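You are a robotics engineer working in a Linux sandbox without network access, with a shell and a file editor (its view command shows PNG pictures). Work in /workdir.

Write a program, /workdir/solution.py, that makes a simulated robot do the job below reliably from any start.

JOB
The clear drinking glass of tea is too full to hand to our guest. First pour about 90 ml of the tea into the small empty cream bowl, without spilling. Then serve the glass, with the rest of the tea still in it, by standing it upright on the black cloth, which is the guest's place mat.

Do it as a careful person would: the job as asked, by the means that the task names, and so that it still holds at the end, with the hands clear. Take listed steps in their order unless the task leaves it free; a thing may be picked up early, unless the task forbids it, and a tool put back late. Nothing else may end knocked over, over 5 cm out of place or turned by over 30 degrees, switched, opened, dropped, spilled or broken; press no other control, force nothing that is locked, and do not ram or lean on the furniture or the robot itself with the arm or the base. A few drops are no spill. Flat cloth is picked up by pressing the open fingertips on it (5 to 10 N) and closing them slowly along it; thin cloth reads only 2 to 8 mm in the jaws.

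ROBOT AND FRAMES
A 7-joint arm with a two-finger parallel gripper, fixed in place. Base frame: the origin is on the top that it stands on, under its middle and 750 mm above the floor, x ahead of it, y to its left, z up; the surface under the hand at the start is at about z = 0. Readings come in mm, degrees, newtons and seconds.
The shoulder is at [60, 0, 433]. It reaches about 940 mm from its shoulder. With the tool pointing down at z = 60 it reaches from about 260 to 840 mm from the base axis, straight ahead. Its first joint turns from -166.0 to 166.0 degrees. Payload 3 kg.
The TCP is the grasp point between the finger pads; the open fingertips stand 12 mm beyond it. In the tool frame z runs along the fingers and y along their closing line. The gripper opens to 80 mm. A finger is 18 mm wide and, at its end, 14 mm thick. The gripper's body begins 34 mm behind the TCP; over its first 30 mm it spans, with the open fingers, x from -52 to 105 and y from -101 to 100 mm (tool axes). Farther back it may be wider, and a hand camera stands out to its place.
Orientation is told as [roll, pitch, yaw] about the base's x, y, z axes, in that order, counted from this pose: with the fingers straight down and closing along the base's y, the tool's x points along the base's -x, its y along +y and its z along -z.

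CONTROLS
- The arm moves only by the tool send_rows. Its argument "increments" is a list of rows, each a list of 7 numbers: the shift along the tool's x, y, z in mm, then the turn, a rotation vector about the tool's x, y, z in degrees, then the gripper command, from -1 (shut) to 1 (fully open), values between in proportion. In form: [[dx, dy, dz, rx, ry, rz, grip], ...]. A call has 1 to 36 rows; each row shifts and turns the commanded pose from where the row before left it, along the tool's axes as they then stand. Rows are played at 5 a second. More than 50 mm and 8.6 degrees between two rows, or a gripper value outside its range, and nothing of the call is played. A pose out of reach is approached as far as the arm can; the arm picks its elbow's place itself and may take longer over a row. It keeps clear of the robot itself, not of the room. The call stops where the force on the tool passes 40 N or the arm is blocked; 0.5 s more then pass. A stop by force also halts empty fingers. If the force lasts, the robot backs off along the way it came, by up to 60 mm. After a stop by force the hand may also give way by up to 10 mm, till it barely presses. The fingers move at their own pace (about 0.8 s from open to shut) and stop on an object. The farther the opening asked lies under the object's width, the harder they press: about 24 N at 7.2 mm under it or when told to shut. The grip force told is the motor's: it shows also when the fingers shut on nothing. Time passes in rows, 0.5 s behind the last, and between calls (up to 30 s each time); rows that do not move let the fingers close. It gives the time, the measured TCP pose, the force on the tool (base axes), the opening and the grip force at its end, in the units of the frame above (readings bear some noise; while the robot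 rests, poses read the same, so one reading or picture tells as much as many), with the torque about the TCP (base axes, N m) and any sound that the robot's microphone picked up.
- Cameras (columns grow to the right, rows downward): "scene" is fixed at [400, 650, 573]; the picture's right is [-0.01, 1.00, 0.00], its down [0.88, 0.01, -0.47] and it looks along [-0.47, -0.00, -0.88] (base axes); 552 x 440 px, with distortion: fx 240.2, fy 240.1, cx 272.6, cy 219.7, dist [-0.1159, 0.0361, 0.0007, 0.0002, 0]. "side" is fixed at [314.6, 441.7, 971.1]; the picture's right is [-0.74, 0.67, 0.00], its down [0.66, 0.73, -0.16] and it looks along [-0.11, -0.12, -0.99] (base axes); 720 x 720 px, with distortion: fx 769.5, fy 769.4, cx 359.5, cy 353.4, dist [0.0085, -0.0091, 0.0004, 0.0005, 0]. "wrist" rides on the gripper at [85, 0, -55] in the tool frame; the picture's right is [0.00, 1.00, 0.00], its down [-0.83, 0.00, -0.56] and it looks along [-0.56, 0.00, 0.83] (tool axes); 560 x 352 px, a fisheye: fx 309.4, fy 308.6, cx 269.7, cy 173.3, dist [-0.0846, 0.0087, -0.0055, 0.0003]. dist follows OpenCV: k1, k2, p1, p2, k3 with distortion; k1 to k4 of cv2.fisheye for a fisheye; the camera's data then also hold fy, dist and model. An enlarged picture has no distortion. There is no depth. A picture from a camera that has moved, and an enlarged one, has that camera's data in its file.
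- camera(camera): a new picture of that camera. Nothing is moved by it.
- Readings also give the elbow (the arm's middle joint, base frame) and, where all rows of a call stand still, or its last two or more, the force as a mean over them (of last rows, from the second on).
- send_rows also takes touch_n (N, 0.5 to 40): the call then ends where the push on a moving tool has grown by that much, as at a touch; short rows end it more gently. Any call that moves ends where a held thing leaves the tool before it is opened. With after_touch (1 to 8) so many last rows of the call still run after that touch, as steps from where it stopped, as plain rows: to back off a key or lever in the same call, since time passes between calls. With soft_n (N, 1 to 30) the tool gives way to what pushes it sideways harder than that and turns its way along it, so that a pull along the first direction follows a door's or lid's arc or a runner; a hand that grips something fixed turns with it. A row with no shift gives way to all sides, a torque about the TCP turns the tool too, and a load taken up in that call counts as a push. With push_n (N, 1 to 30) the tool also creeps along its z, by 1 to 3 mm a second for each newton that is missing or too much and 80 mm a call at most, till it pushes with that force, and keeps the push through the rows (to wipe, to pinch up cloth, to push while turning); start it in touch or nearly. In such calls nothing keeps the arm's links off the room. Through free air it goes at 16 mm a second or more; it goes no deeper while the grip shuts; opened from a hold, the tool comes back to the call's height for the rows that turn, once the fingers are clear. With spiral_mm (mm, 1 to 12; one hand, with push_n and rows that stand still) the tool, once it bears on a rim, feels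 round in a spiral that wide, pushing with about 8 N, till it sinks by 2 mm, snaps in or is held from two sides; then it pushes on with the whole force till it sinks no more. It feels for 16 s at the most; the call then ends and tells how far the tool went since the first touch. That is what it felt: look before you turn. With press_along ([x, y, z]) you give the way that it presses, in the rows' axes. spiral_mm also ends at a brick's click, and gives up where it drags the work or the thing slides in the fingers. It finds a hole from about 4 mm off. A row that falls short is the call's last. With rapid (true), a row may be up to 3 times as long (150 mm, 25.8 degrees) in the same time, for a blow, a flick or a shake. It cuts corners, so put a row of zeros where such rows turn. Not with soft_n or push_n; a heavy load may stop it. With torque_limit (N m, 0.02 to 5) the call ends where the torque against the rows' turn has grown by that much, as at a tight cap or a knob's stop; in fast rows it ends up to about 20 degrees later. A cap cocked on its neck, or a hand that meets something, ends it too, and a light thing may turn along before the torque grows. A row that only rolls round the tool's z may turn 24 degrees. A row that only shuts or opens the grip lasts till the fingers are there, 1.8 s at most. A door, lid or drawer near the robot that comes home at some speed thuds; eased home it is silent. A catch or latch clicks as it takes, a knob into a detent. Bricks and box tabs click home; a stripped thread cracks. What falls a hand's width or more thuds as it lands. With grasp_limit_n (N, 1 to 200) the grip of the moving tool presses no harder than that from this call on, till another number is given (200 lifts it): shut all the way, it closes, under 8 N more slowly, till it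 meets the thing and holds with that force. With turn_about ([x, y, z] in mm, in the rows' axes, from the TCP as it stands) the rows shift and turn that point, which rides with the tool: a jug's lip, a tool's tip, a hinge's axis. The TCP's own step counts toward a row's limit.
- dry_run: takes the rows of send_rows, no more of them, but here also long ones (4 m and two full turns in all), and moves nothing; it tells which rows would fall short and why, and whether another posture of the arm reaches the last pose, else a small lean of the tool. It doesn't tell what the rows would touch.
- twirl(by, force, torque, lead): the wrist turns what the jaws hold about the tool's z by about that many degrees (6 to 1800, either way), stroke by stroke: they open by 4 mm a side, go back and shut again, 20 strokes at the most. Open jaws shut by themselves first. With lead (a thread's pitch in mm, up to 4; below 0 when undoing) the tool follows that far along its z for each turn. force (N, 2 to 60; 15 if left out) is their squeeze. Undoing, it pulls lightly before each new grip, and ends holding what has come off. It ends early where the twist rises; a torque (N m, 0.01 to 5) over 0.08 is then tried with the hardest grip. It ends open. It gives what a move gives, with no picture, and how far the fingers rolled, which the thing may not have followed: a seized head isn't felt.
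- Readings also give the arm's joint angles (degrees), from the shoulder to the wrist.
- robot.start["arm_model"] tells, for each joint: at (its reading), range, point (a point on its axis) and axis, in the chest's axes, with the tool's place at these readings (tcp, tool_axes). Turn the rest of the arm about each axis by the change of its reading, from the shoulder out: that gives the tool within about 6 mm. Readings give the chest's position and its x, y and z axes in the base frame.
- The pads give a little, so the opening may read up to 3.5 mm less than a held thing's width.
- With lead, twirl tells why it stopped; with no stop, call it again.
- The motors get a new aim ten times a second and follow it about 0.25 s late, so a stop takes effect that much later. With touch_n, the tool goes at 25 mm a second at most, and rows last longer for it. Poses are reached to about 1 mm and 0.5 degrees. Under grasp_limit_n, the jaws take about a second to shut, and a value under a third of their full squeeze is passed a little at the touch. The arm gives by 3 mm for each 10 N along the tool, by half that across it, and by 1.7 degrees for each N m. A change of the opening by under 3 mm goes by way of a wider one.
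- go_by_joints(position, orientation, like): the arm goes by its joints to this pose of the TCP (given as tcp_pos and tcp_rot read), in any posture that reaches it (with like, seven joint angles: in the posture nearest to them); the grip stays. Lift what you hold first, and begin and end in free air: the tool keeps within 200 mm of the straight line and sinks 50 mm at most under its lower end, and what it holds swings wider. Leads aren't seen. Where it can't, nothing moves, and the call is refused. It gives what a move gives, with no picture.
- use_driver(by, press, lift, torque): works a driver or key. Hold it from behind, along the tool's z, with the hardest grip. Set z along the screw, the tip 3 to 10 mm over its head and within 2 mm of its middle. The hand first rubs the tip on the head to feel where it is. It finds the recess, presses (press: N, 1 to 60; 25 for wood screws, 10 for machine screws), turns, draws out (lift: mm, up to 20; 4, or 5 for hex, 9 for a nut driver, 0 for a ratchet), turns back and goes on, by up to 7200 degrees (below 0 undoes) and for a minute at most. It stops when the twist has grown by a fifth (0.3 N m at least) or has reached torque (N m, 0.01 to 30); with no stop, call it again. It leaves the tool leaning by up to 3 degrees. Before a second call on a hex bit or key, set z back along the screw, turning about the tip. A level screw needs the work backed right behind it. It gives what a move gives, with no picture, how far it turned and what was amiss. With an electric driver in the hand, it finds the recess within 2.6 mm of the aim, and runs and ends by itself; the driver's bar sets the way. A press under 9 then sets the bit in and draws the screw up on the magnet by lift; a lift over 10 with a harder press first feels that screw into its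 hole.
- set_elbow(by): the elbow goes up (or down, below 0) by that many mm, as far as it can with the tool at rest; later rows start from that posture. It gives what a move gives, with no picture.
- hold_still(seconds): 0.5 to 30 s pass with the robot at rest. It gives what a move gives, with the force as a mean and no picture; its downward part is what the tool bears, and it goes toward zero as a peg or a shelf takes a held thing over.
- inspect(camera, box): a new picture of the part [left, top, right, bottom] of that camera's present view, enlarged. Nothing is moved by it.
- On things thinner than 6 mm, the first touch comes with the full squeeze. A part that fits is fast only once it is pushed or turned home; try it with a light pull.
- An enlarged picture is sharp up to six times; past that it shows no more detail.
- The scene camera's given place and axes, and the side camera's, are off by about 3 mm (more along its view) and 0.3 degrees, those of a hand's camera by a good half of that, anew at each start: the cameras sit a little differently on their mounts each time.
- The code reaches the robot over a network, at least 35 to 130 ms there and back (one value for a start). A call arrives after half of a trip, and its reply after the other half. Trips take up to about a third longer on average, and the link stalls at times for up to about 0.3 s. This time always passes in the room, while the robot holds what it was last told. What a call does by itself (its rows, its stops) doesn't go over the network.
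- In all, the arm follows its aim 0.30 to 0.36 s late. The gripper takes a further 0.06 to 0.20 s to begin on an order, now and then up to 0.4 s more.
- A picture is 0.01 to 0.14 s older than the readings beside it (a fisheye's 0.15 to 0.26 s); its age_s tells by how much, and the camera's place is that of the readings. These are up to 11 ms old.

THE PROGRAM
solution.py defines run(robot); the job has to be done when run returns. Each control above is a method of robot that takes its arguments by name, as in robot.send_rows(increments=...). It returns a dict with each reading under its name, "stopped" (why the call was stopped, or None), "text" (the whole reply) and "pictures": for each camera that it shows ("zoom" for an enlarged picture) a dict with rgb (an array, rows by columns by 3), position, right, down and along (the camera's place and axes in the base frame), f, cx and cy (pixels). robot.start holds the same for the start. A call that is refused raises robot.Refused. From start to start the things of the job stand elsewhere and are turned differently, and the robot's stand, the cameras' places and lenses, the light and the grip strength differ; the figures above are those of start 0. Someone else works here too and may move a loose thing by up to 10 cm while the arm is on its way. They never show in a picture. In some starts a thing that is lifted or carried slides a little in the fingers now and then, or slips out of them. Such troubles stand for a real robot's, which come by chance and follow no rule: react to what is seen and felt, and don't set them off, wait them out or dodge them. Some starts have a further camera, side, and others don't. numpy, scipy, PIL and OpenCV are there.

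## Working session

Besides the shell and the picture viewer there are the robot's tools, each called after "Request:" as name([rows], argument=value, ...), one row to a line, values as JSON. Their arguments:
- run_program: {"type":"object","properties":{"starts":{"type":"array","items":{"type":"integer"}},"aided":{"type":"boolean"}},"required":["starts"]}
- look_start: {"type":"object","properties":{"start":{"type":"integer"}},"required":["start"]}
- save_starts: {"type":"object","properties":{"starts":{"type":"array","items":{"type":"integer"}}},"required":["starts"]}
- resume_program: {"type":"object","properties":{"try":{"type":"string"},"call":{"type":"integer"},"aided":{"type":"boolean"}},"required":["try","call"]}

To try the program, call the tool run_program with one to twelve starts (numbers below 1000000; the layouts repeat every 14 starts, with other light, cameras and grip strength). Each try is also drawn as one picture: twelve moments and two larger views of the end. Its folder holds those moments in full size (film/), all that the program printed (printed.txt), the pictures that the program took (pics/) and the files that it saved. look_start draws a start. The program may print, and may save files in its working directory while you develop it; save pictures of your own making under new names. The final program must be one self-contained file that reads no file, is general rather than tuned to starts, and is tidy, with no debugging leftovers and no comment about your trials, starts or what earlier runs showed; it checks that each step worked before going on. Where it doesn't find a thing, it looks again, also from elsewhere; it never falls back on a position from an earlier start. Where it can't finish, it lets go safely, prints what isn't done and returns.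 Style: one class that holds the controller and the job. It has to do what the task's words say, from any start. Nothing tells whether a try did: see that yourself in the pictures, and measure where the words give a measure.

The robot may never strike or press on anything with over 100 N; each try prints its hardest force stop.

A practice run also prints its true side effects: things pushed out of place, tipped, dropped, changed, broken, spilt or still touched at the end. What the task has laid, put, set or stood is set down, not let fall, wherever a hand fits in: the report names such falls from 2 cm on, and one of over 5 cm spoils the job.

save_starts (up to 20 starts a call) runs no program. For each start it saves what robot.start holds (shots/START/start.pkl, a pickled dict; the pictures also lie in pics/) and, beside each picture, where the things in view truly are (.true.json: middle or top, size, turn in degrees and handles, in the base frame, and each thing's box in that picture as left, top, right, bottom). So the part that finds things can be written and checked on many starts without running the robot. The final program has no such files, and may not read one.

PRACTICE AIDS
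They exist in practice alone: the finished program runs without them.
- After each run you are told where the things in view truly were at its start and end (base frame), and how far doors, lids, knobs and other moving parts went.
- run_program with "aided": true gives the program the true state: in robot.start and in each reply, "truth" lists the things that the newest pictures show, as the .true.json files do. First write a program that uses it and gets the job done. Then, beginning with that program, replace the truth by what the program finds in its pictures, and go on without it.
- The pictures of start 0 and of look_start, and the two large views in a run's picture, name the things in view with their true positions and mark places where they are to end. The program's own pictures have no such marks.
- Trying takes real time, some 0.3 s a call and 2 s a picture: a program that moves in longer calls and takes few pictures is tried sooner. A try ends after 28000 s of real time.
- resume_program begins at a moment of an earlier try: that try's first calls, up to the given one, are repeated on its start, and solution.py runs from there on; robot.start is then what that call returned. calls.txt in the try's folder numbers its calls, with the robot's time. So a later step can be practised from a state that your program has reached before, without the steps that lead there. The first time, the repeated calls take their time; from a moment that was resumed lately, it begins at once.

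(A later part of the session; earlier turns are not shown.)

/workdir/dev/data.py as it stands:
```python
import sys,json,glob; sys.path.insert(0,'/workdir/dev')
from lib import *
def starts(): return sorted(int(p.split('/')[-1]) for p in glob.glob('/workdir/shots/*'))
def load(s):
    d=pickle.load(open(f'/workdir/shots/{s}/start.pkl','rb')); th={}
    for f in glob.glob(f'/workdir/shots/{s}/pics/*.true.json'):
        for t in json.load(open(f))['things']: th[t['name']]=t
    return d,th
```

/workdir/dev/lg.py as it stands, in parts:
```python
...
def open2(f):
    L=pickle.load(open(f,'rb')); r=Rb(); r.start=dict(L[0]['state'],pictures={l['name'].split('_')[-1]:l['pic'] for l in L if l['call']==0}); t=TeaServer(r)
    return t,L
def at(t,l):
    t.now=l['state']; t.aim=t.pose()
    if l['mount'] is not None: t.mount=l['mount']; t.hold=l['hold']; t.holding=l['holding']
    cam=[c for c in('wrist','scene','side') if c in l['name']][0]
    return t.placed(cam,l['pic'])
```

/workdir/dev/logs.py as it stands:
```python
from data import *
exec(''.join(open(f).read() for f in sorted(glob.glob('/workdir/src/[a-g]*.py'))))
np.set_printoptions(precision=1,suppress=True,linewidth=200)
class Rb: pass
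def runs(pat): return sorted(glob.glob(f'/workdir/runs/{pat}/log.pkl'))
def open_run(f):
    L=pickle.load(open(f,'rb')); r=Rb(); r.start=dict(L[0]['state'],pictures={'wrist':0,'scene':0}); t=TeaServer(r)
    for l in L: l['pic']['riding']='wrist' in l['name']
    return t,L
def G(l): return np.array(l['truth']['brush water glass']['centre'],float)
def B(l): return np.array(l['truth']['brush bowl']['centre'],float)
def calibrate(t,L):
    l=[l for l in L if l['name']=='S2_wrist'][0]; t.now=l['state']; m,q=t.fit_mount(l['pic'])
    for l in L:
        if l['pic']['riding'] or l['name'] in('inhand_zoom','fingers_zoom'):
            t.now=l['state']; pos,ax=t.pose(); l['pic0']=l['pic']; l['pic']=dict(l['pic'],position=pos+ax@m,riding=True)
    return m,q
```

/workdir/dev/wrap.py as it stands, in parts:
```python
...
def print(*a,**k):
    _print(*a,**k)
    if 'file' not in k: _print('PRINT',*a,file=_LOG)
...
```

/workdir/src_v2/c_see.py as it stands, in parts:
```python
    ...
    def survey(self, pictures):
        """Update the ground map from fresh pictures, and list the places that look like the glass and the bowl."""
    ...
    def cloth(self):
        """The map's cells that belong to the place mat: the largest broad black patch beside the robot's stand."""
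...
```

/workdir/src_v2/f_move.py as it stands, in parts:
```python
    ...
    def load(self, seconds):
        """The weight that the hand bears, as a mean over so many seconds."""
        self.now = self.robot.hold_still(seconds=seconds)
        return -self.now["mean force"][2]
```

```bash
cd /workdir; cat src/f_move.py src/g_job.py; cat dev/wrap.py
```

```text
    # ------------------------------------------------------------------ moving

    def play(self, stances, **options):
        """Send the tool through the stances, one to a row. Tells why the call was stopped, if it was."""
        position, axes = self.aim
        rows = []
        for stance in stances:
            turned = self.facing(stance[3], stance[4])
            twist = Rotation.from_matrix(axes.T @ turned).as_rotvec(degrees=True)
            rows.append([float(value) for value in (*(stance[:3] - position) @ axes, *twist, self.grip)])
            position, axes = stance[:3], turned
        self.now = self.robot.send_rows(increments=rows, **options)
        self.aim = (position, axes)
        if self.now["stopped"]:
            self.aim = self.pose()
        return self.now["stopped"]

    def glide(self, goal, speed=150.0, **options):
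        """Go to a stance, starting and ending gently. Tells why the move was stopped, if it was."""
        start = self.aimed()
        steps = np.diff(self.between(start, goal, np.linspace(0, 1, 9)), axis=0)
        length = np.linalg.norm(steps[:, :3], axis=-1).sum()
        angle = np.linalg.norm(steps[:, 3:], axis=-1).sum()
        count = max(2, int(np.ceil(7.5 * max(length / speed, angle / 30.0))))
        legs = int(np.ceil(count / 36))
        shares = np.linspace(0, 1, int(np.ceil(count / legs)) + 1)[1:]
        for leg in range(legs):
            stopped = self.play(self.between(start, goal, (leg + shares ** 2 * (3 - 2 * shares)) / legs), **options)
            if stopped:
                return stopped
        return None

    def swing_to(self, stance, posture):
        """Go by the joints, through free air, to a stance in the posture nearest to the given one."""
        with warnings.catch_warnings():
            warnings.simplefilter("ignore")
            turn = Rotation.from_matrix(self.facing(stance[3], stance[4]) @ TOOL_DOWN).as_euler("xyz", degrees=True)
        self.now = self.robot.go_by_joints(position=stance[:3].tolist(), orientation=turn.tolist(),
                                           like=[float(angle) for angle in posture])
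        self.aim = self.pose()
        if self.now["stopped"]:
            raise RuntimeError(f"the arm was stopped on its way ({self.now['stopped']})")

    def set_grip(self, grip):
        self.grip = grip
        self.play([self.aimed()])

    def load(self, seconds):
        """The weight that the hand bears, as a mean over so many seconds."""
        self.now = self.robot.hold_still(seconds=seconds)
        return -self.now["mean force"][2]


    # ------------------------------------------------------------------ finding

    def placed(self, camera, picture):
        """The picture, with the hand's camera put where it was measured to sit on the hand."""
        if camera != "wrist":
            return picture
        position, axes = self.pose()
        return dict(picture, riding=True, position=position + axes @ self.mount)

    def look(self, camera):
        return self.placed(camera, self.robot.camera(camera=camera)["pictures"][camera])

    def close_up(self, camera, picture, place, radius, height):
        """An enlarged picture of the column with this radius and height at a place."""
        pixels = self.project(picture, self.circles(self.at_height(place, np.array([0.0, height])), UP, radius))
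        pixels = pixels[self.inside(picture, pixels, 0.0)]
        box = [int(edge) for edge in (*pixels.min(0), *(pixels.max(0) + 1))]
        return self.placed(camera, self.robot.inspect(camera=camera, box=box)["pictures"]["zoom"])

    def measure(self, thing, camera, picture, near):
        """The place of the standing glass or the bowl from a close-up near a place; None if that doesn't show it."""
        if thing == "glass":
            outline = self.circles(self.at_height(near, self.GLASS_RIM_HEIGHT), UP, self.GLASS_RADIUS)
            fit, height, wanted = self.fit_glass, self.GLASS_HEIGHT, 0.3
        else:
            outline = self.bowl_outline(picture, near)
            fit, height, wanted = self.fit_bowl, self.BOWL_HEIGHT, 0.65
        if self.in_sight(picture, outline).mean() < 0.7:
            return None
        place, quality = fit(self.close_up(camera, picture, near, 75.0, height), near, 25)
        return place[:2] if quality > wanted else None

    def look_for(self, *things):
        """Bring the map up to date with all cameras, and give the places of those of the things that they show."""
        pictures = {camera: self.look(camera) for camera in self.cameras}
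        hints = self.survey(pictures)
        places = {}
        for thing in things:
            for near, camera in self.likely_places(getattr(self, thing), hints[thing]):
                place = self.measure(thing, camera, pictures[camera], near)
                if place is not None:
                    places[thing] = place
                    break
        return places

    def likely_places(self, last_seen, hints):
        """Where and with which camera to look closer: where a thing was last seen, round there, then within reach."""
        ranked = []
        for score, near, camera in hints:
            if last_seen is not None and np.linalg.norm(near - last_seen) < 150:
                score += 0.5
            if score > 0.45 and 200 < np.linalg.norm(near - self.shoulder[:2]) < 1000:
                ranked.append((score, near, camera))
        ranked.sort(key=lambda hint: -hint[0])
        first = [] if last_seen is None else [(last_seen, camera) for camera in self.cameras]
        return first + [(near, camera) for _, near, camera in ranked[:8]]

    def find_things(self):
        """Find the glass, the bowl and the cloth, looking down on the desk from one side after another."""
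        places = self.look_for("glass", "bowl")
        if self.enough_poured():
            places.setdefault("bowl", self.bowl)
        toward = self.bearing(np.mean(list(places.values()), axis=0) if places else self.aim[0])
        for bearing in toward + np.array([0, -35, 35, -70, 70]):
            place = self.at_height(self.shoulder + 400 * self.ahead(bearing), 400.0)
            try:
                self.swing_to(self.stance(place, bearing + 180, 90), [bearing, 0, 0, 130, 0, 50, 0])
            except self.robot.Refused:
                continue
            places.update(self.look_for("glass", "bowl"))
            if len(places) == 2 and self.cloth() is not None:
                self.glass, self.bowl = places["glass"], places["bowl"]
                return
        missing = [thing for thing in ("glass", "bowl") if thing not in places] or ["cloth"]
        raise RuntimeError(f"no {' and no '.join(missing)} is to be seen standing on the desk")

    # ------------------------------------------------------------------ handling the glass

    def move(self, goal, speed=150.0, **options):
        stopped = self.glide(goal, speed, **options)
        if stopped:
            raise RuntimeError(f"the hand was {stopped}")

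    def in_fingers(self):
        return self.now["width"] > 2 * self.GLASS_FOOT_RADIUS - 5

    def check_hold(self):
        """Make sure that the glass is still in the hand, and see how it sits. Gives the hand camera's picture."""
        if not self.in_fingers():
            raise RuntimeError("the glass is not in the fingers")
        picture = self.look("wrist")
        hold, quality = self.fit_hold(picture)
        if quality > 0.4:
            self.hold = hold
        return picture

    def check_firm(self):
        """Make sure that the glass has not slid so far in the fingers that it should be gripped anew."""
        down, outward, swing = self.slide()
        if down > 20 or outward > 10 or abs(swing) > 14 or self.now["width"] > self.gripped_width + 2.5:
            raise RuntimeError("the glass has slid too far in the fingers")

    def carry(self, goal, speed=150.0, **options):
        self.move(goal, speed, **options)
        return self.check_hold()

    def ferry(self, goal):
        """Carry the glass across the desk, clear of what lies there."""
        rise = self.CLEARANCE - self.foot_height()
        if rise > 8:
            self.move(self.aimed() + [0, 0, rise, 0, 0], 60)
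        self.move(self.detour(self.aimed(), goal))
        self.carry(goal)

    def take_glass(self):
        """Bring the fingers round the glass, following it by eye, grip it and lift it."""
        heading, posture = self.plan_posture()
        self.swing_to(self.aloft(self.glass, heading), posture)
        picture = self.look("wrist")
        mount, quality = self.fit_mount(picture)
        if quality > max(self.mount_quality, 0.6):
            self.mount, self.mount_quality = mount, quality
        place = self.measure("glass", "wrist", self.placed("wrist", picture), self.glass)
        if place is None:
            raise RuntimeError("the glass is no longer where it was seen")
        self.glass, self.grasp_heading = place, heading

        feel = {"touch_n": 3.0}
        for back, height, span, speed, options in ((self.STAND_OFF, self.PEEK_HEIGHT, 8, 150, {}),
                                                   (self.STAND_OFF, self.GRASP_HEIGHT, 3, 40, feel),
                                                   (30.0, self.GRASP_HEIGHT, 3, 25, feel)):
            self.move(self.beside(self.glass, heading, back, height), speed, **options)
            place, quality = self.fit_glass(self.look("wrist"), self.glass, span)
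            if quality < 0.28:
                raise RuntimeError("the glass is no longer where it was seen")
            self.glass = place[:2]
        self.glide(self.beside(self.glass, heading, self.GRASP_DEPTH, self.GRASP_HEIGHT), 25, **feel)
        if (self.glass - self.pose()[0][:2]) @ self.ahead(heading)[:2] > self.GRASP_DEPTH + 5:
            raise RuntimeError("the fingers met something before they were round the glass")

        self.set_grip(-1.0)
        self.holding, self.gripped_width = True, self.now["width"]
        self.check_hold()
        self.carry(self.carrying(self.glass, heading), 50)
        self.check_firm()

    def put_down(self, place, heading):
        """Stand the glass at a place, let go when the desk bears it, and take the hand away."""
        if np.linalg.norm(self.aimed()[:2] - place) > 30:
            self.ferry(self.carrying(place, heading))
        self.carry(self.standing(place, heading, 22.0), 40, touch_n=4.0)
        lowest = self.standing(place, heading, 0.0)
        lowest[2] = self.GRASP_HEIGHT - 7
        for _ in range(3):
            self.glide(lowest, 12, touch_n=2.0)
            if self.foot_height() < 6:
                break
        self.glass = place
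        self.withdraw()

    def withdraw(self):
        """Open the hand, draw it back from the glass at the height of its narrow part, and raise it."""
        if self.grip < 1:
            self.set_grip(1.0)
        *position, heading, dip = self.aimed()
        height = position[2]
        if self.holding:
            height = min(height, max(self.held_rim(self.hold)[0][2] - 25, self.GRASP_HEIGHT))
        self.holding, self.hold = False, self.good_hold()
        if height < self.HOVER_HEIGHT - 20:
            self.glide(self.beside(position, heading, 6.0, height, dip), 40)
            self.glide(self.beside(position, heading, 50.0, height, dip), 40)
            self.glide(self.aloft(position, heading))

    def let_go(self):
        """After a setback: stand a held glass back where it was taken from, and bring the hand into free air."""
        for _ in range(3):
            self.holding = self.holding and self.in_fingers()
            try:
                return self.put_down(self.glass, self.grasp_heading) if self.holding else self.withdraw()
            except (RuntimeError, self.robot.Refused) as setback:
                print(f"Setback while letting go: {setback}.")

    # ------------------------------------------------------------------ the job

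    def enough_poured(self):
        return self.poured > self.PORTION - self.SHORTFALL

    def gauge(self):
        """How much tea the held glass has in it: by its level where the weight bears that out, else by the weight."""
        for seconds in (10, 30):
            by_weight = (self.load(seconds) - self.GLASS_WEIGHT) / self.WEIGHT_PER_ML
            level, quality = self.fit_level(self.check_hold())
            if quality > 0.2 and abs(self.millilitres(level) - by_weight) < 15:
                return self.millilitres(level)
        return by_weight

    def bring_to_bowl(self):
        """Bring the glass's lip low over the bowl, following the bowl by eye. Gives the heading for the pour."""
        for _ in range(3):
            cost, heading, _ = self.plan_pour(self.joints(), self.aimed(), self.clutter_distance())
            if cost >= self.BARRED:
                raise RuntimeError("the bowl cannot be reached with this grip")
            self.ferry(self.before_bowl(heading))
            self.check_firm()
            place, quality = self.fit_bowl(self.carry(self.over_bowl(heading), 60), self.bowl, 20)
            if quality > 0.75:
                self.bowl = place
                self.check_firm()
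                picture = self.carry(self.pouring(heading, self.look_tilt, back=22), 60)
                place, quality = self.fit_bowl(picture, self.bowl, 8)
                if quality > 0.55 and np.linalg.norm(place - self.bowl) < 6:
                    self.carry(self.pouring(heading, self.look_tilt), 30)
                    self.check_firm()
                    return heading
            self.carry(self.before_bowl(heading), 60)
            places = self.look_for("bowl")
            if not places:
                break
            self.bowl = places["bowl"]
        raise RuntimeError("the bowl is no longer where it was seen")

    def tip(self, heading, tea, amount):
        """Tip the glass with so much tea in it briskly about its lip and back, so that about that amount runs out."""
        start = self.tilt()
        peak = self.brim_tilt(tea - amount) + self.OVERTILT * np.cbrt(amount / self.PORTION)
        falling = np.arange(peak, start, -self.TILT_STEP)
        self.tipped = True
        if self.play(self.pouring(heading, np.concatenate([falling[::-1], [peak], falling, [start]]))):
            self.play(self.pouring(heading, np.linspace(self.tilt(), start, 8)[1:]))
        self.move(self.over_bowl(heading), 100)

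    def pour(self):
        """Pour the portion into the bowl, and pour again where the glass shows that too little has run out."""
        for _ in range(3):
            tea = self.gauge()
            if self.tea_at_first is None:
                self.tea_at_first = tea
            self.poured = self.tea_at_first - tea
            if self.enough_poured():
                return
            self.check_firm()
            self.look_tilt = min(self.look_tilt, self.brim_tilt(tea) - 13)
            heading = self.bring_to_bowl()
            self.tip(heading, tea, self.PORTION - self.poured)
            self.carry(self.before_bowl(heading), 100)
        raise RuntimeError("too little tea runs into the bowl")

    def serve(self):
        """Stand the glass on a free part of the cloth, and see that it stands there."""
        self.look_for()
        cost, spot, heading = self.plan_serving(self.joints(), self.aimed(), self.clutter_distance())
        if cost >= self.BARRED:
            raise RuntimeError("the cloth cannot be reached with this grip")
        self.put_down(spot, heading)
        places = self.look_for("glass")
        if not (places and self.on_cloth(places["glass"])):
            raise RuntimeError("the glass is not seen standing on the cloth")

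    def do_job(self):
        for _ in range(self.TRIES):
            try:
                self.find_things()
                if not (self.enough_poured() and self.on_cloth(self.glass)):
                    self.take_glass()
                    self.pour()
                    self.serve()
                print(f"Done: about {self.poured:.0f} ml are in the bowl, and the glass stands on the cloth.")
                return
            except (RuntimeError, self.robot.Refused) as setback:
                print(f"Setback: {setback}.")
                self.let_go()
                if self.holding:
                    break
        print(f"Not done: about {round(self.poured)} of {round(self.PORTION)} ml are poured, and the glass is not served.")


def run(robot):
    TeaServer(robot).do_job()


import pickle, time, sys, functools
_LOG=open('log.txt','w',buffering=1)
def say(*a): print(*a,file=_LOG)
class LogRobot:
    def __init__(s,robot):
        s.r=robot; s.start=robot.start; s.Refused=robot.Refused; s.t0=time.time(); s.log=[]; s.last=robot.start; s.truth={}; s.n=0; s.job=None
        s.take(robot.start,'start')
    def take(s,r,nm):
        for t in r.get('truth') or []:
            old=s.truth.get(t['name'])
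            if old and 'centre' in t and 'glass' not in t['name'] and np.abs(np.array(old['centre'])-t['centre']).max()>2: say('   MOVED',t['name'],old['centre'],t['centre'])
            s.truth[t['name']]=t
        for k,p in (r.get('pictures') or {}).items():
            s.log.append(dict(name=f'{s.n}_{nm}_{k}',call=s.n,pic=p,state={a:b for a,b in s.last.items() if a not in('pictures','truth')},truth={k:v for k,v in s.truth.items() if k.startswith(('brush','work'))},
               mount=None if s.job is None else s.job.mount,hold=None if s.job is None else s.job.hold,holding=s.job is not None and s.job.holding))
    def dump(s): pickle.dump(s.log,open('log.pkl','wb'))
    def __getattr__(s,name):
        def f(**kw):
            s.n+=1
            try: r=getattr(s.r,name)(**kw)
            except s.r.Refused as e: say('   REFUSED',name,e); raise
            if 'tcp_pos' in r:
                s.last=r
                extra=[l for l in r['text'].split('\n') if l and not l.startswith('stopped') and l.split(':')[0] not in('t','tcp_pos','tcp_rot','wrist_force','moment','width','grip_force','joint angles','elbow','chest position','chest axes','mean force',"joints allow a turn about the tool's z of")]
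                say(f"[{s.n} {time.time()-s.t0:.0f}s] {name[:5]}{len(kw.get('increments',[])) or ''} t{r['t']}",(r['stopped'] or '')[:60],np.round(r['tcp_pos'],1).tolist(),'q',np.round(r['joint angles']).astype(int).tolist(),'F',r.get('mean force') or r['wrist_force'],'w',r['width'],r['grip_force'],extra or '')
            s.take(r,kw.get('camera','') if name=='inspect' else ''); return r
        return f
def _fmt(v):
    if isinstance(v,(tuple,list)): return '('+', '.join(_fmt(x) for x in v)+')'
    if isinstance(v,dict): return '{'+', '.join(f'{k}:{_fmt(x)}' for k,x in v.items())+'}'
    if isinstance(v,np.ndarray): return str(np.round(v,1).tolist())
    if isinstance(v,(float,np.floating)): return f'{v:.2f}'
    return str(v)
def _trace(name):
    fn=getattr(TeaServer,name)
    def f(s,*a,**k):
        out=fn(s,*a,**k); T=s.robot.truth; extra=''
        g=T.get('brush water glass'); b=T.get('brush bowl')
        if g and name=='fit_glass': extra=f" err {_fmt(out[0][:2]-np.array(g['centre'][:2]))}"
        if b and name=='fit_bowl': extra=f" err {_fmt(out[0][:2]-np.array(b['centre'][:2]))}"
        if g and name=='fit_hold':
            rim,ax=s.held_rim(out[0]); extra=f" err {_fmt((rim-44.6*ax-np.array(g['centre']))@s.pose()[1])} tilt {np.degrees(np.arccos(ax[2])):.1f} true {g['tilt']}"
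        if name=='fit_level': extra=f' ml {s.millilitres(out[0]):.1f}'
        if name=='load': extra=f' ml {(out-s.GLASS_WEIGHT)/s.WEIGHT_PER_ML:.1f}'
        if name in('plan_pour','plan_serving') and not s.holding: return out
        say(f'    #{s.robot.n} {name}',*[x for x in a if isinstance(x,str)],'->',_fmt(out),extra); return out
    setattr(TeaServer,name,f)
for _n in('fit_glass','fit_bowl','fit_hold','fit_level','fit_mount','look_for','plan_posture','plan_pour','plan_serving','gauge','load','on_cloth','brim_tilt'): _trace(_n)
_print=print
def print(*a,**k):
    _print(*a,**k)
    if 'file' not in k: _print('PRINT',*a,file=_LOG)
NOSIDE=False
def run(robot):
    r=LogRobot(robot)
    try:
        t=TeaServer(r); r.job=t
        if NOSIDE: t.cameras=[c for c in t.cameras if c!='side']
        t.do_job()
    finally: r.dump()
```

```bash
cd /workdir; ls runs/017_start169 runs/017_start169/film; cat runs/017_start169/printed.txt | tail -20; cat runs/017_start169/log.txt | tail -60
```

```text
runs/017_start169:
calls.txt
film
film.png
log.pkl
log.txt
pics
printed.txt
solution.py

runs/017_start169/film:
00_0s.png
01_6s.png
02_26s.png
03_34s.png
04_46s.png
05_65s.png
06_78s.png
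07_99s.png
08_132s.png
09_141s.png
10_159s.png
11_161s.png
Done: about 85 ml are in the bowl, and the glass stands on the cloth.
[35 241s] send_6 t77.6  [266.0, 310.7, 116.8] q [68, 29, -26, 145, 82, 63, 10] F [0.5, -0.4, -4.5] w 75.7 21.4 
    #36 fit_hold -> ([43.4, 0.4, -1.9, -15.3], 0.88)  err [0.6, 0.6, 1.1] tilt 24.8 true 26
    #36 brim_tilt -> 57.53 
[37 299s] send_12 t82.4  [267.8, 309.8, 116.7] q [67, 29, -25, 144, 82, 63, 10] F [-0.2, 0.0, -3.5] w 75.7 21.4 
[38 306s] send_5 t84.2  [306.9, 272.9, 132.1] q [64, 28, -31, 144, 74, 66, 10] F [0.0, 0.3, -4.1] w 75.7 21.1 
[39 312s] send_7 t86.4  [315.7, 265.0, 118.8] q [48, 44, -26, 131, 72, 94, 2] F [0.0, 1.1, -3.0] w 75.7 21.5 
    #40 fit_hold -> ([43.3, 0.3, -2.7, -15.0], 0.59)  err [0.8, -0.3, 0.2] tilt 0.1 true 0
[41 337s] hold_ t98.5  [315.7, 265.0, 118.7] q [48, 44, -26, 131, 72, 94, 2] F [-0.04, 0.0, -3.51] w 75.7 21.4 
    #41 load -> 3.51  ml 89.7
    #42 fit_hold -> ([43.3, 0.2, -2.8, -15.0], 0.61)  err [0.7, -0.4, 0.1] tilt 0.1 true 1
    #42 fit_level -> (40.16, 0.96)  ml 105.6
[43 395s] hold_ t130.7  [315.7, 265.0, 118.7] q [48, 44, -26, 131, 72, 94, 2] F [0.0, 0.01, -3.62] w 75.7 21.3 
    #43 load -> 3.62  ml 100.9
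    #44 fit_hold -> ([43.2, 0.4, -2.4, -15.1], 0.61)  err [0.6, -0.2, 0.6] tilt 0.2 true 1
    #44 fit_level -> (39.94, 0.96)  ml 104.7
    #44 gauge -> 104.74 
    #47 look_for -> {} 
    #47 plan_serving -> (0.77, [0.0, 520.1], 176.58) 
[48 418s] send_10 t136.9  [295.6, 446.5, 118.3] q [57, 50, -16, 109, 74, 93, 17] F [-0.4, 0.6, -3.4] w 75.7 20.8 
[49 424s] send_15 t140.7  [8.9, 518.8, 119.6] q [78, 47, -3, 113, 76, 81, 20] F [0.6, 0.6, -3.4] w 75.7 21.1 
   MOVED wide night washi tape [-237.0, 563.0, 45.0] [-234.0, 511.0, 22.0]
   MOVED wide night washi tape [-234.0, 511.0, 22.0] [-237.0, 563.0, 45.0]
   MOVED wide night washi tape [-237.0, 563.0, 45.0] [-234.0, 511.0, 22.0]
    #50 fit_hold -> ([42.6, -0.0, -1.1, -15.3], 0.75)  err [0.0, 0.2, 2.3] tilt 0.2 true 1
[51 436s] send_9 t144.7  [10.4, 518.5, 73.2] q [78, 55, -3, 108, 76, 81, 17] F [-0.5, 0.8, -0.5] w 75.7 20.9 
   MOVED pen case lid [-81.0, 500.0, 22.0] [-83.0, 503.0, 22.0]
   MOVED pen case [-81.0, 500.0, 7.0] [-84.0, 503.0, 7.0]
   MOVED memo block [-188.0, 483.0, 3.0] [-191.0, 487.0, 3.0]
   MOVED wide night washi tape [-234.0, 511.0, 22.0] [-237.0, 563.0, 45.0]
   MOVED wide night washi tape [-237.0, 563.0, 45.0] [-234.0, 511.0, 22.0]
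   MOVED wide night washi tape [-234.0, 511.0, 22.0] [-237.0, 563.0, 45.0]
    #52 fit_hold -> ([42.6, -0.1, -1.0, -15.4], 0.82)  err [-0.4, -0.2, 2.2] tilt 0.6 true 0
[53 492s] send_20 t147.0 stopped in row 4: the force on the tool changed by as much a [10.3, 518.4, 73.2] q [78, 55, -3, 108, 76, 81, 17] F [0.0, -0.4, -2.1] w 75.7 21.3 
   MOVED wide night washi tape [-237.0, 563.0, 45.0] [-234.0, 511.0, 22.0]
   MOVED wide night washi tape [-234.0, 511.0, 22.0] [-237.0, 564.0, 45.0]
[54 540s] send_21 t148.5 stopped in row 4: the force on the tool changed by as much a [10.5, 518.7, 73.4] q [78, 54, -3, 108, 76, 81, 17] F [0.1, 0.3, -2.5] w 75.7 20.9 
   MOVED wide night washi tape [-237.0, 564.0, 45.0] [-234.0, 511.0, 22.0]
   MOVED wide night washi tape [-234.0, 511.0, 22.0] [-237.0, 564.0, 45.0]
[55 588s] send_21 t150.3 stopped in row 6: the force on the tool changed by as much a [9.6, 518.1, 73.0] q [78, 55, -2, 108, 76, 81, 17] F [-0.6, 0.2, -1.3] w 75.6 21.0 
   MOVED wide night washi tape [-237.0, 564.0, 45.0] [-234.0, 511.0, 22.0]
   MOVED wide night washi tape [-234.0, 511.0, 22.0] [-237.0, 564.0, 45.0]
[56 633s] send_1 t152.0  [9.7, 518.0, 72.9] q [78, 54, -2, 108, 76, 80, 17] F [-0.5, -0.1, -1.1] w 80.0 0.1 
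   MOVED work cloth [51.0, 499.0, 1.0] [44.0, 503.0, 3.0]
   MOVED pen case lid [-86.0, 504.0, 22.0] [-98.0, 506.0, 22.0]
   MOVED pen case [-86.0, 504.0, 7.0] [-99.0, 506.0, 7.0]
   MOVED wide night washi tape [-237.0, 564.0, 45.0] [-234.0, 511.0, 22.0]
   MOVED wide night washi tape [-234.0, 511.0, 22.0] [-237.0, 564.0, 45.0]
[57 653s] send_2 t153.2  [15.2, 518.3, 72.4] q [77, 55, -3, 108, 76, 81, 17] F [-0.3, -0.9, -1.2] w 80.0 0.1 
   MOVED work cloth [44.0, 503.0, 3.0] [39.0, 505.0, 3.0]
   MOVED wide night washi tape [-237.0, 564.0, 45.0] [-234.0, 511.0, 22.0]
   MOVED wide night washi tape [-234.0, 511.0, 22.0] [-237.0, 564.0, 45.0]
[58 669s] send_9 t155.8  [59.7, 515.4, 72.9] q [74, 56, -4, 106, 72, 84, 17] F [-0.5, 0.7, -0.2] w 80.0 0.1 
   MOVED pen case [-101.0, 506.0, 8.0] [-98.0, 506.0, 7.0]
   MOVED wide night washi tape [-237.0, 564.0, 45.0] [-234.0, 511.0, 22.0]
   MOVED wide night washi tape [-234.0, 511.0, 22.0] [-237.0, 564.0, 45.0]
[59 671s] send_11 t158.9  [147.9, 508.3, 258.9] q [75, 28, -14, 116, 61, 87, 30] F [0.6, 0.1, 0.4] w 80.0 0.0 
    #63 fit_glass -> ([3.8, 518.9, 90.9], 0.32)  err [0.8, -4.1]
    #63 look_for glass -> {glass:[3.8, 518.9]} 
    #63 on_cloth -> True 
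PRINT Done: about 85 ml are in the bowl, and the glass stands on the cloth.
```

View /workdir/runs/017_start169/film.png

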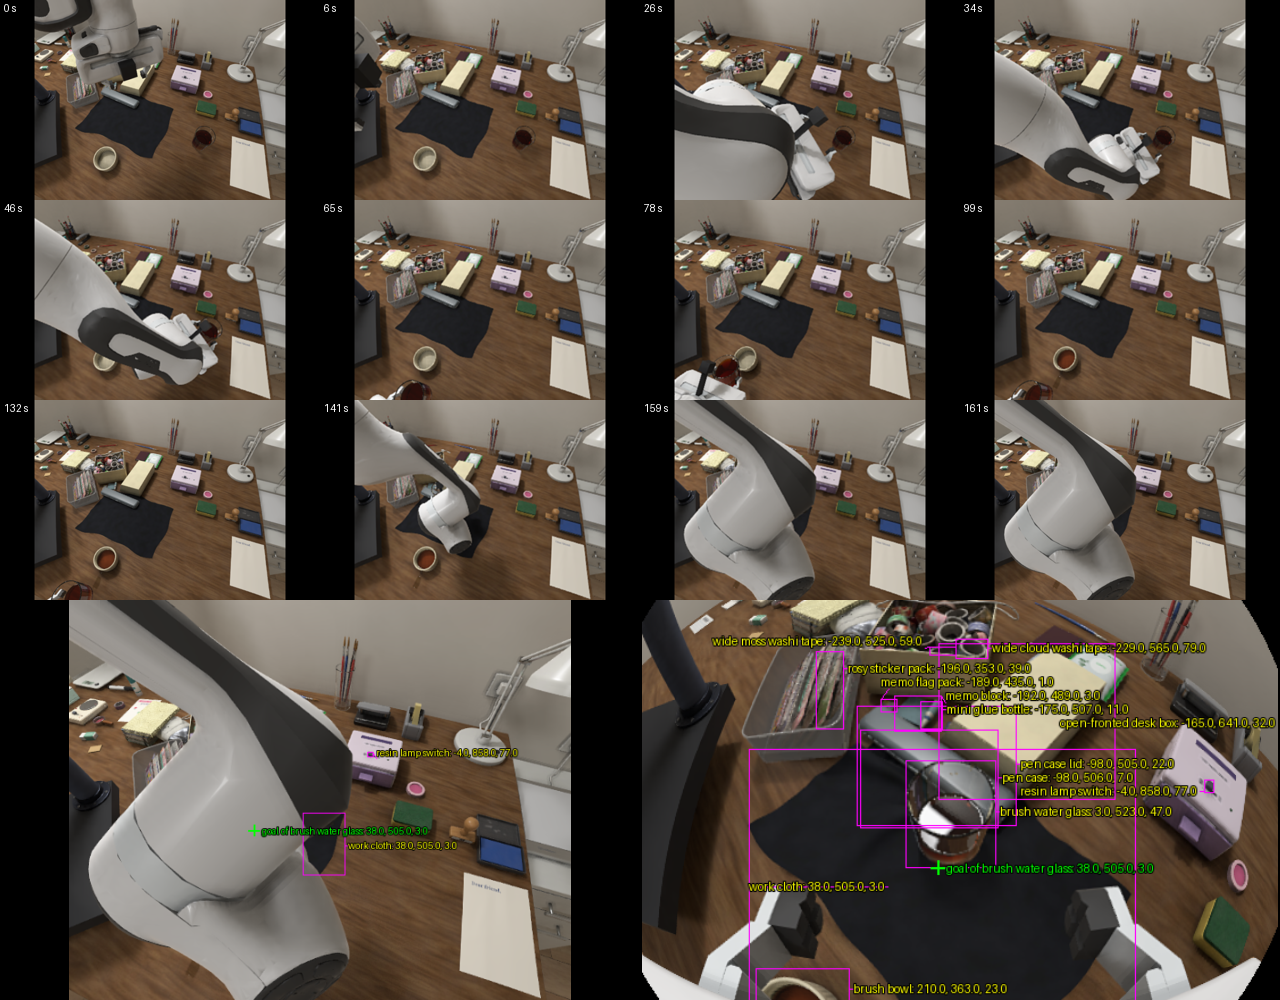

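```bash
cd /workdir; cat dev/mont.py; cat dev/lg.py; python - <<'E'
import pickle
L=pickle.load(open('runs/017_start169/log.pkl','rb'))
print([e['name'] for e in L])
print(L[0]['truth'])
E
ls shots | tr '\n' ' '
```

```text
import sys,pickle,cv2,numpy as np
run=sys.argv[1]; L=pickle.load(open(run+'/log.pkl','rb'))
names=sys.argv[2].split(',') if len(sys.argv)>2 and sys.argv[2]!='all' else [l['name'] for l in L]
H=int(sys.argv[3]) if len(sys.argv)>3 else 400
Wmax=int(sys.argv[4]) if len(sys.argv)>4 else 1700
rows=[[]];w=0
for l in L:
    if not any(l['name']==n or (n.endswith('*') and l['name'].startswith(n[:-1])) for n in names): continue
    im=l['pic']['rgb'][...,::-1]; k=H/im.shape[0]; im=cv2.resize(im,None,fx=k,fy=k,interpolation=cv2.INTER_AREA if k<1 else cv2.INTER_CUBIC)
    im=(255*(im/255.)**0.75).astype(np.uint8)
    cv2.putText(im,l['name'],(4,16),0,0.5,(0,255,255),1)
    if w+im.shape[1]>Wmax: rows.append([]);w=0
    rows[-1].append(im[:H]);w+=im.shape[1]
rows=[np.hstack(r) for r in rows]; W=max(r.shape[1] for r in rows)
cv2.imwrite('dev/m.png',np.vstack([np.pad(r,((0,0),(0,W-r.shape[1]),(0,0))) for r in rows]))
from logs import *
def open2(f):
    L=pickle.load(open(f,'rb')); r=Rb(); r.start=dict(L[0]['state'],pictures={l['name'].split('_')[-1]:l['pic'] for l in L if l['call']==0}); t=TeaServer(r)
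    return t,L
def at(t,l):
    t.now=l['state']; t.aim=t.pose()
    if l['mount'] is not None: t.mount=l['mount']; t.hold=l['hold']; t.holding=l['holding']
    cam=[c for c in('wrist','scene','side') if c in l['name']][0]
    return t.placed(cam,l['pic'])
['0_start_scene', '0_start_wrist', '0_start_side', '1__side', '2__scene', '3__wrist', '4_side_zoom', '5_wrist_zoom', '7__side', '8__scene', '9__wrist', '10_side_zoom', '11_wrist_zoom', '13__wrist', '14_wrist_zoom', '16__wrist', '18__wrist', '20__wrist', '23__wrist', '25__wrist', '27__wrist', '30__wrist', '32__wrist', '34__wrist', '36__wrist', '40__wrist', '42__wrist', '44__wrist', '45__side', '46__scene', '47__wrist', '50__wrist', '52__wrist', '60__side', '61__scene', '62__wrist', '63_side_zoom']
{'brush water glass': {'name': 'brush water glass', 'centre': [313.0, 746.0, 46.0], 'size': [80.0, 78.0, 92.0], 'yaw': 131.0, 'tilt': 0, 'foot_top_z': [0.0, 92.0]}, 'brush bowl': {'name': 'brush bowl', 'centre': [210.0, 363.0, 23.0], 'size': [90.0, 88.0, 46.0], 'yaw': -134.0, 'tilt': 0, 'foot_top_z': [0.0, 46.0]}, 'work cloth': {'name': 'work cloth', 'centre': [51.0, 500.0, 1.0], 'corners': [[-173.0, 449.0, 1.0], [-4.0, 248.0, 3.0], [279.0, 532.0, 4.0], [107.0, 732.0, 1.0]], 'top_z': 5.0}}
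0 1 10 11 12 13 14 15 16 17 18 19 2 20 21 22 23 24 25 26 27 28 29 3 30 31 32 33 34 35 36 37 38 39 4 40 41 42 43 44 45 46 47 48 49 5 50 51 52 53 54 55 6 68 69 7 8 83 9 97 
```

```bash
cd /workdir; python dev/mont.py runs/017_start169 '45__side,46__scene,47__wrist,50__wrist,52__wrist,62__wrist' 450 1500; cat dev/logs.py; cat > dev/t_map.py <<'E'
import sys; sys.path.insert(0,'dev')
from lg import *
run=sys.argv[1]; upto=int(sys.argv[2])
t,L=open2(run+'/log.pkl')
groups={}
for l in L:
    if l['call']==0 or l['call']>upto or 'zoom' in l['name']: continue
    groups[l['call']]=l
cams=len(t.cameras)
calls=sorted(groups)
outs=[]
i=0
while i<len(calls):
    c=calls[i]
    if all(c+k in groups for k in range(cams)) and 'wrist' in groups[c+cams-1]['name'] and 'wrist' not in groups[c]['name']:
        pics={}
        for k in range(cams):
            l=groups[c+k]; pics[l['name'].split('_')[-1]]=at(t,l)
        T=l['truth']
        if c>8: t.glass=np.array(L[0]['truth']['brush water glass']['centre'][:2]); t.bowl=np.array(T['brush bowl']['centre'][:2])
        t.survey(pics)
        col=np.array([[0,0,0],[60,110,170],[90,90,90],[0,255,255]],np.uint8)[t.ground]
        cl=t.cloth()
        if cl is not None: col[cl]=(160,0,0)
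        C=np.array(T['work cloth']['corners'])[:,:2]; m=C.mean(0)
        i0=np.rint((m-t.cells[0,0])/t.CELL).astype(int)
        crop=cv2.resize(col[i0[0]-60:i0[0]+60,i0[1]-60:i0[1]+60],None,fx=4,fy=4,interpolation=cv2.INTER_NEAREST)
        P=((C-t.cells[i0[0]-60,i0[1]-60])/t.CELL*4+2)[:,::-1].astype(np.int32)
        cv2.polylines(crop,[P],True,(0,255,0),1); cv2.putText(crop,str(c),(4,16),0,0.5,(255,255,255),1)
        outs.append(crop); i+=cams
    else: i+=1
cv2.imwrite('dev/m2.png',np.hstack(outs[:4]))
E
python dev/t_map.py runs/017_start169 47
```

```text
from data import *
exec(''.join(open(f).read() for f in sorted(glob.glob('/workdir/src/[a-g]*.py'))))
np.set_printoptions(precision=1,suppress=True,linewidth=200)
class Rb: pass
def runs(pat): return sorted(glob.glob(f'/workdir/runs/{pat}/log.pkl'))
def open_run(f):
    L=pickle.load(open(f,'rb')); r=Rb(); r.start=dict(L[0]['state'],pictures={'wrist':0,'scene':0}); t=TeaServer(r)
    for l in L: l['pic']['riding']='wrist' in l['name']
    return t,L
def G(l): return np.array(l['truth']['brush water glass']['centre'],float)
def B(l): return np.array(l['truth']['brush bowl']['centre'],float)
def calibrate(t,L):
    l=[l for l in L if l['name']=='S2_wrist'][0]; t.now=l['state']; m,q=t.fit_mount(l['pic'])
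    for l in L:
        if l['pic']['riding'] or l['name'] in('inhand_zoom','fingers_zoom'):
            t.now=l['state']; pos,ax=t.pose(); l['pic0']=l['pic']; l['pic']=dict(l['pic'],position=pos+ax@m,riding=True)
    return m,q
```

View /workdir/dev/m.png

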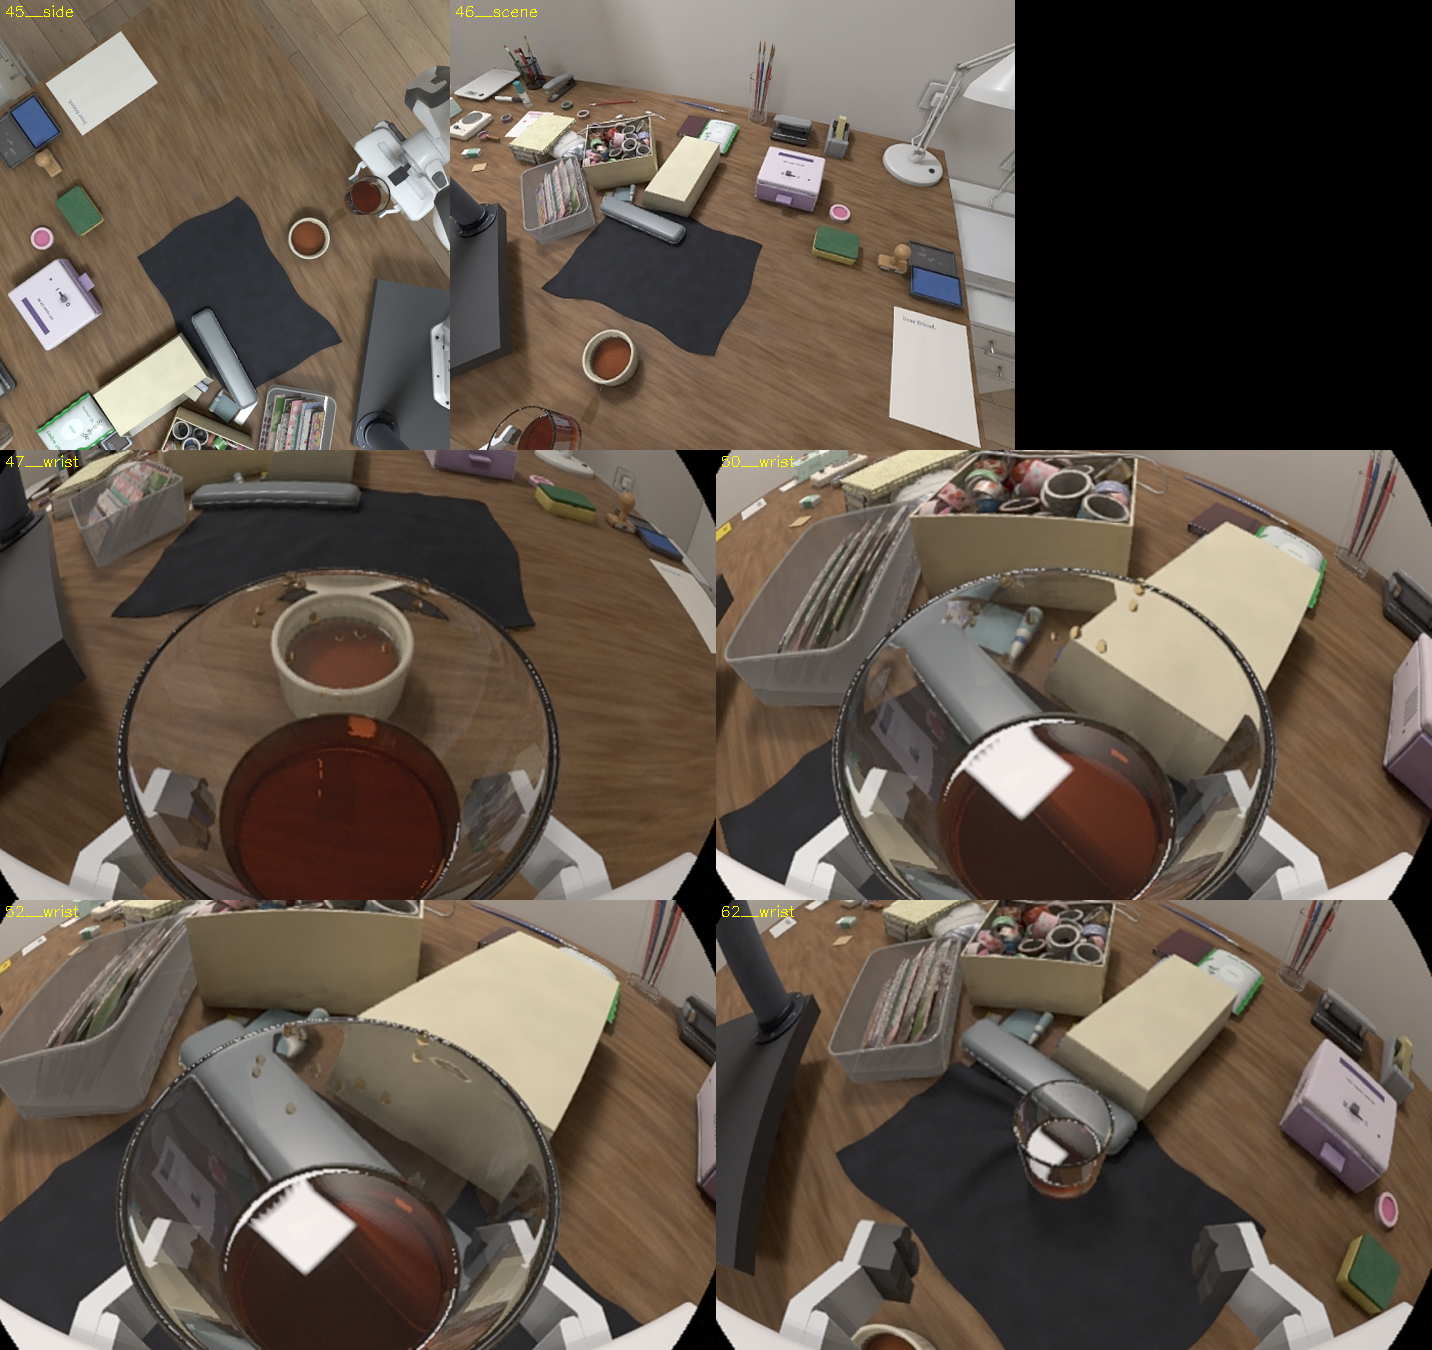

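View /workdir/dev/m2.png

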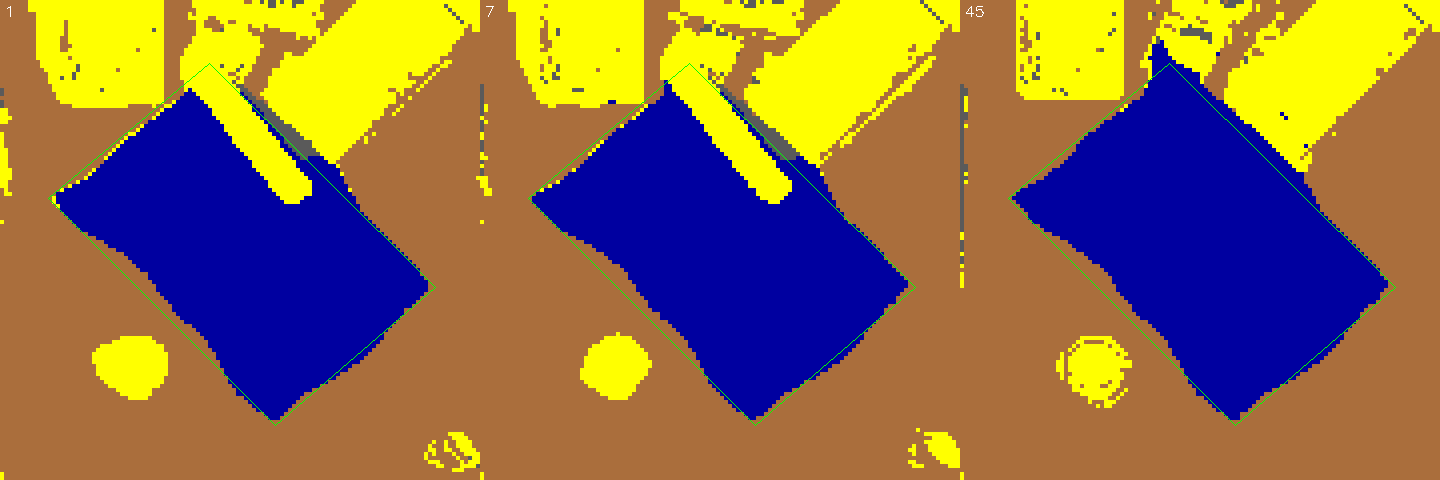

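```bash
cd /workdir; cat dev/data.py; ls shots/1 shots/1/pics; python - <<'E'
import json,glob,numpy as np,cv2
for s in range(14):
    T={}
    for f in glob.glob(f'shots/{s}/pics/*.true.json'):
        d=json.load(open(f)); 
        for t in (d if isinstance(d,list) else d.get('things') or d.get('truth')): T[t['name']]=t
    C=np.array(T['work cloth']['corners'])[:,:2].astype(np.float32)
    out=[]
    for n,t in T.items():
        if 'size' in t and n!='work cloth':
            r=((t['centre'][0],t['centre'][1]),(t['size'][0],t['size'][1]),t.get('yaw',0))
            a,_=cv2.intersectConvexConvex(cv2.boxPoints(r),cv2.convexHull(C))
            if a>50: out.append((n,int(a),t['size'],t['foot_top_z']))
    print(s,out)
E
```

```text
import sys,json,glob; sys.path.insert(0,'/workdir/dev')
from lib import *
def starts(): return sorted(int(p.split('/')[-1]) for p in glob.glob('/workdir/shots/*'))
def load(s):
    d=pickle.load(open(f'/workdir/shots/{s}/start.pkl','rb')); th={}
    for f in glob.glob(f'/workdir/shots/{s}/pics/*.true.json'):
        for t in json.load(open(f))['things']: th[t['name']]=t
    return d,th
shots/1:
pics
start.pkl

shots/1/pics:
000_scene.json
000_scene.png
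000_scene.true.json
000_side.json
000_side.png
000_side.true.json
000_wrist.json
000_wrist.png
000_wrist.true.json
0 [('pen case', 14702, [234.0, 74.0, 11.0], [1.0, 13.0])]
1 [('pen case', 14708, [234.0, 74.0, 11.0], [1.0, 13.0])]
2 [('pen case', 14702, [234.0, 74.0, 11.0], [1.0, 13.0])]
3 []
4 [('pen case', 14702, [234.0, 74.0, 11.0], [1.0, 13.0])]
5 []
6 []
7 []
8 [('pen case', 14702, [234.0, 74.0, 11.0], [1.0, 13.0])]
9 []
10 [('pen case', 14702, [234.0, 74.0, 11.0], [1.0, 13.0])]
11 [('pen case', 14702, [234.0, 74.0, 11.0], [1.0, 13.0])]
12 []
13 [('pen case', 14702, [234.0, 74.0, 11.0], [1.0, 13.0])]
```

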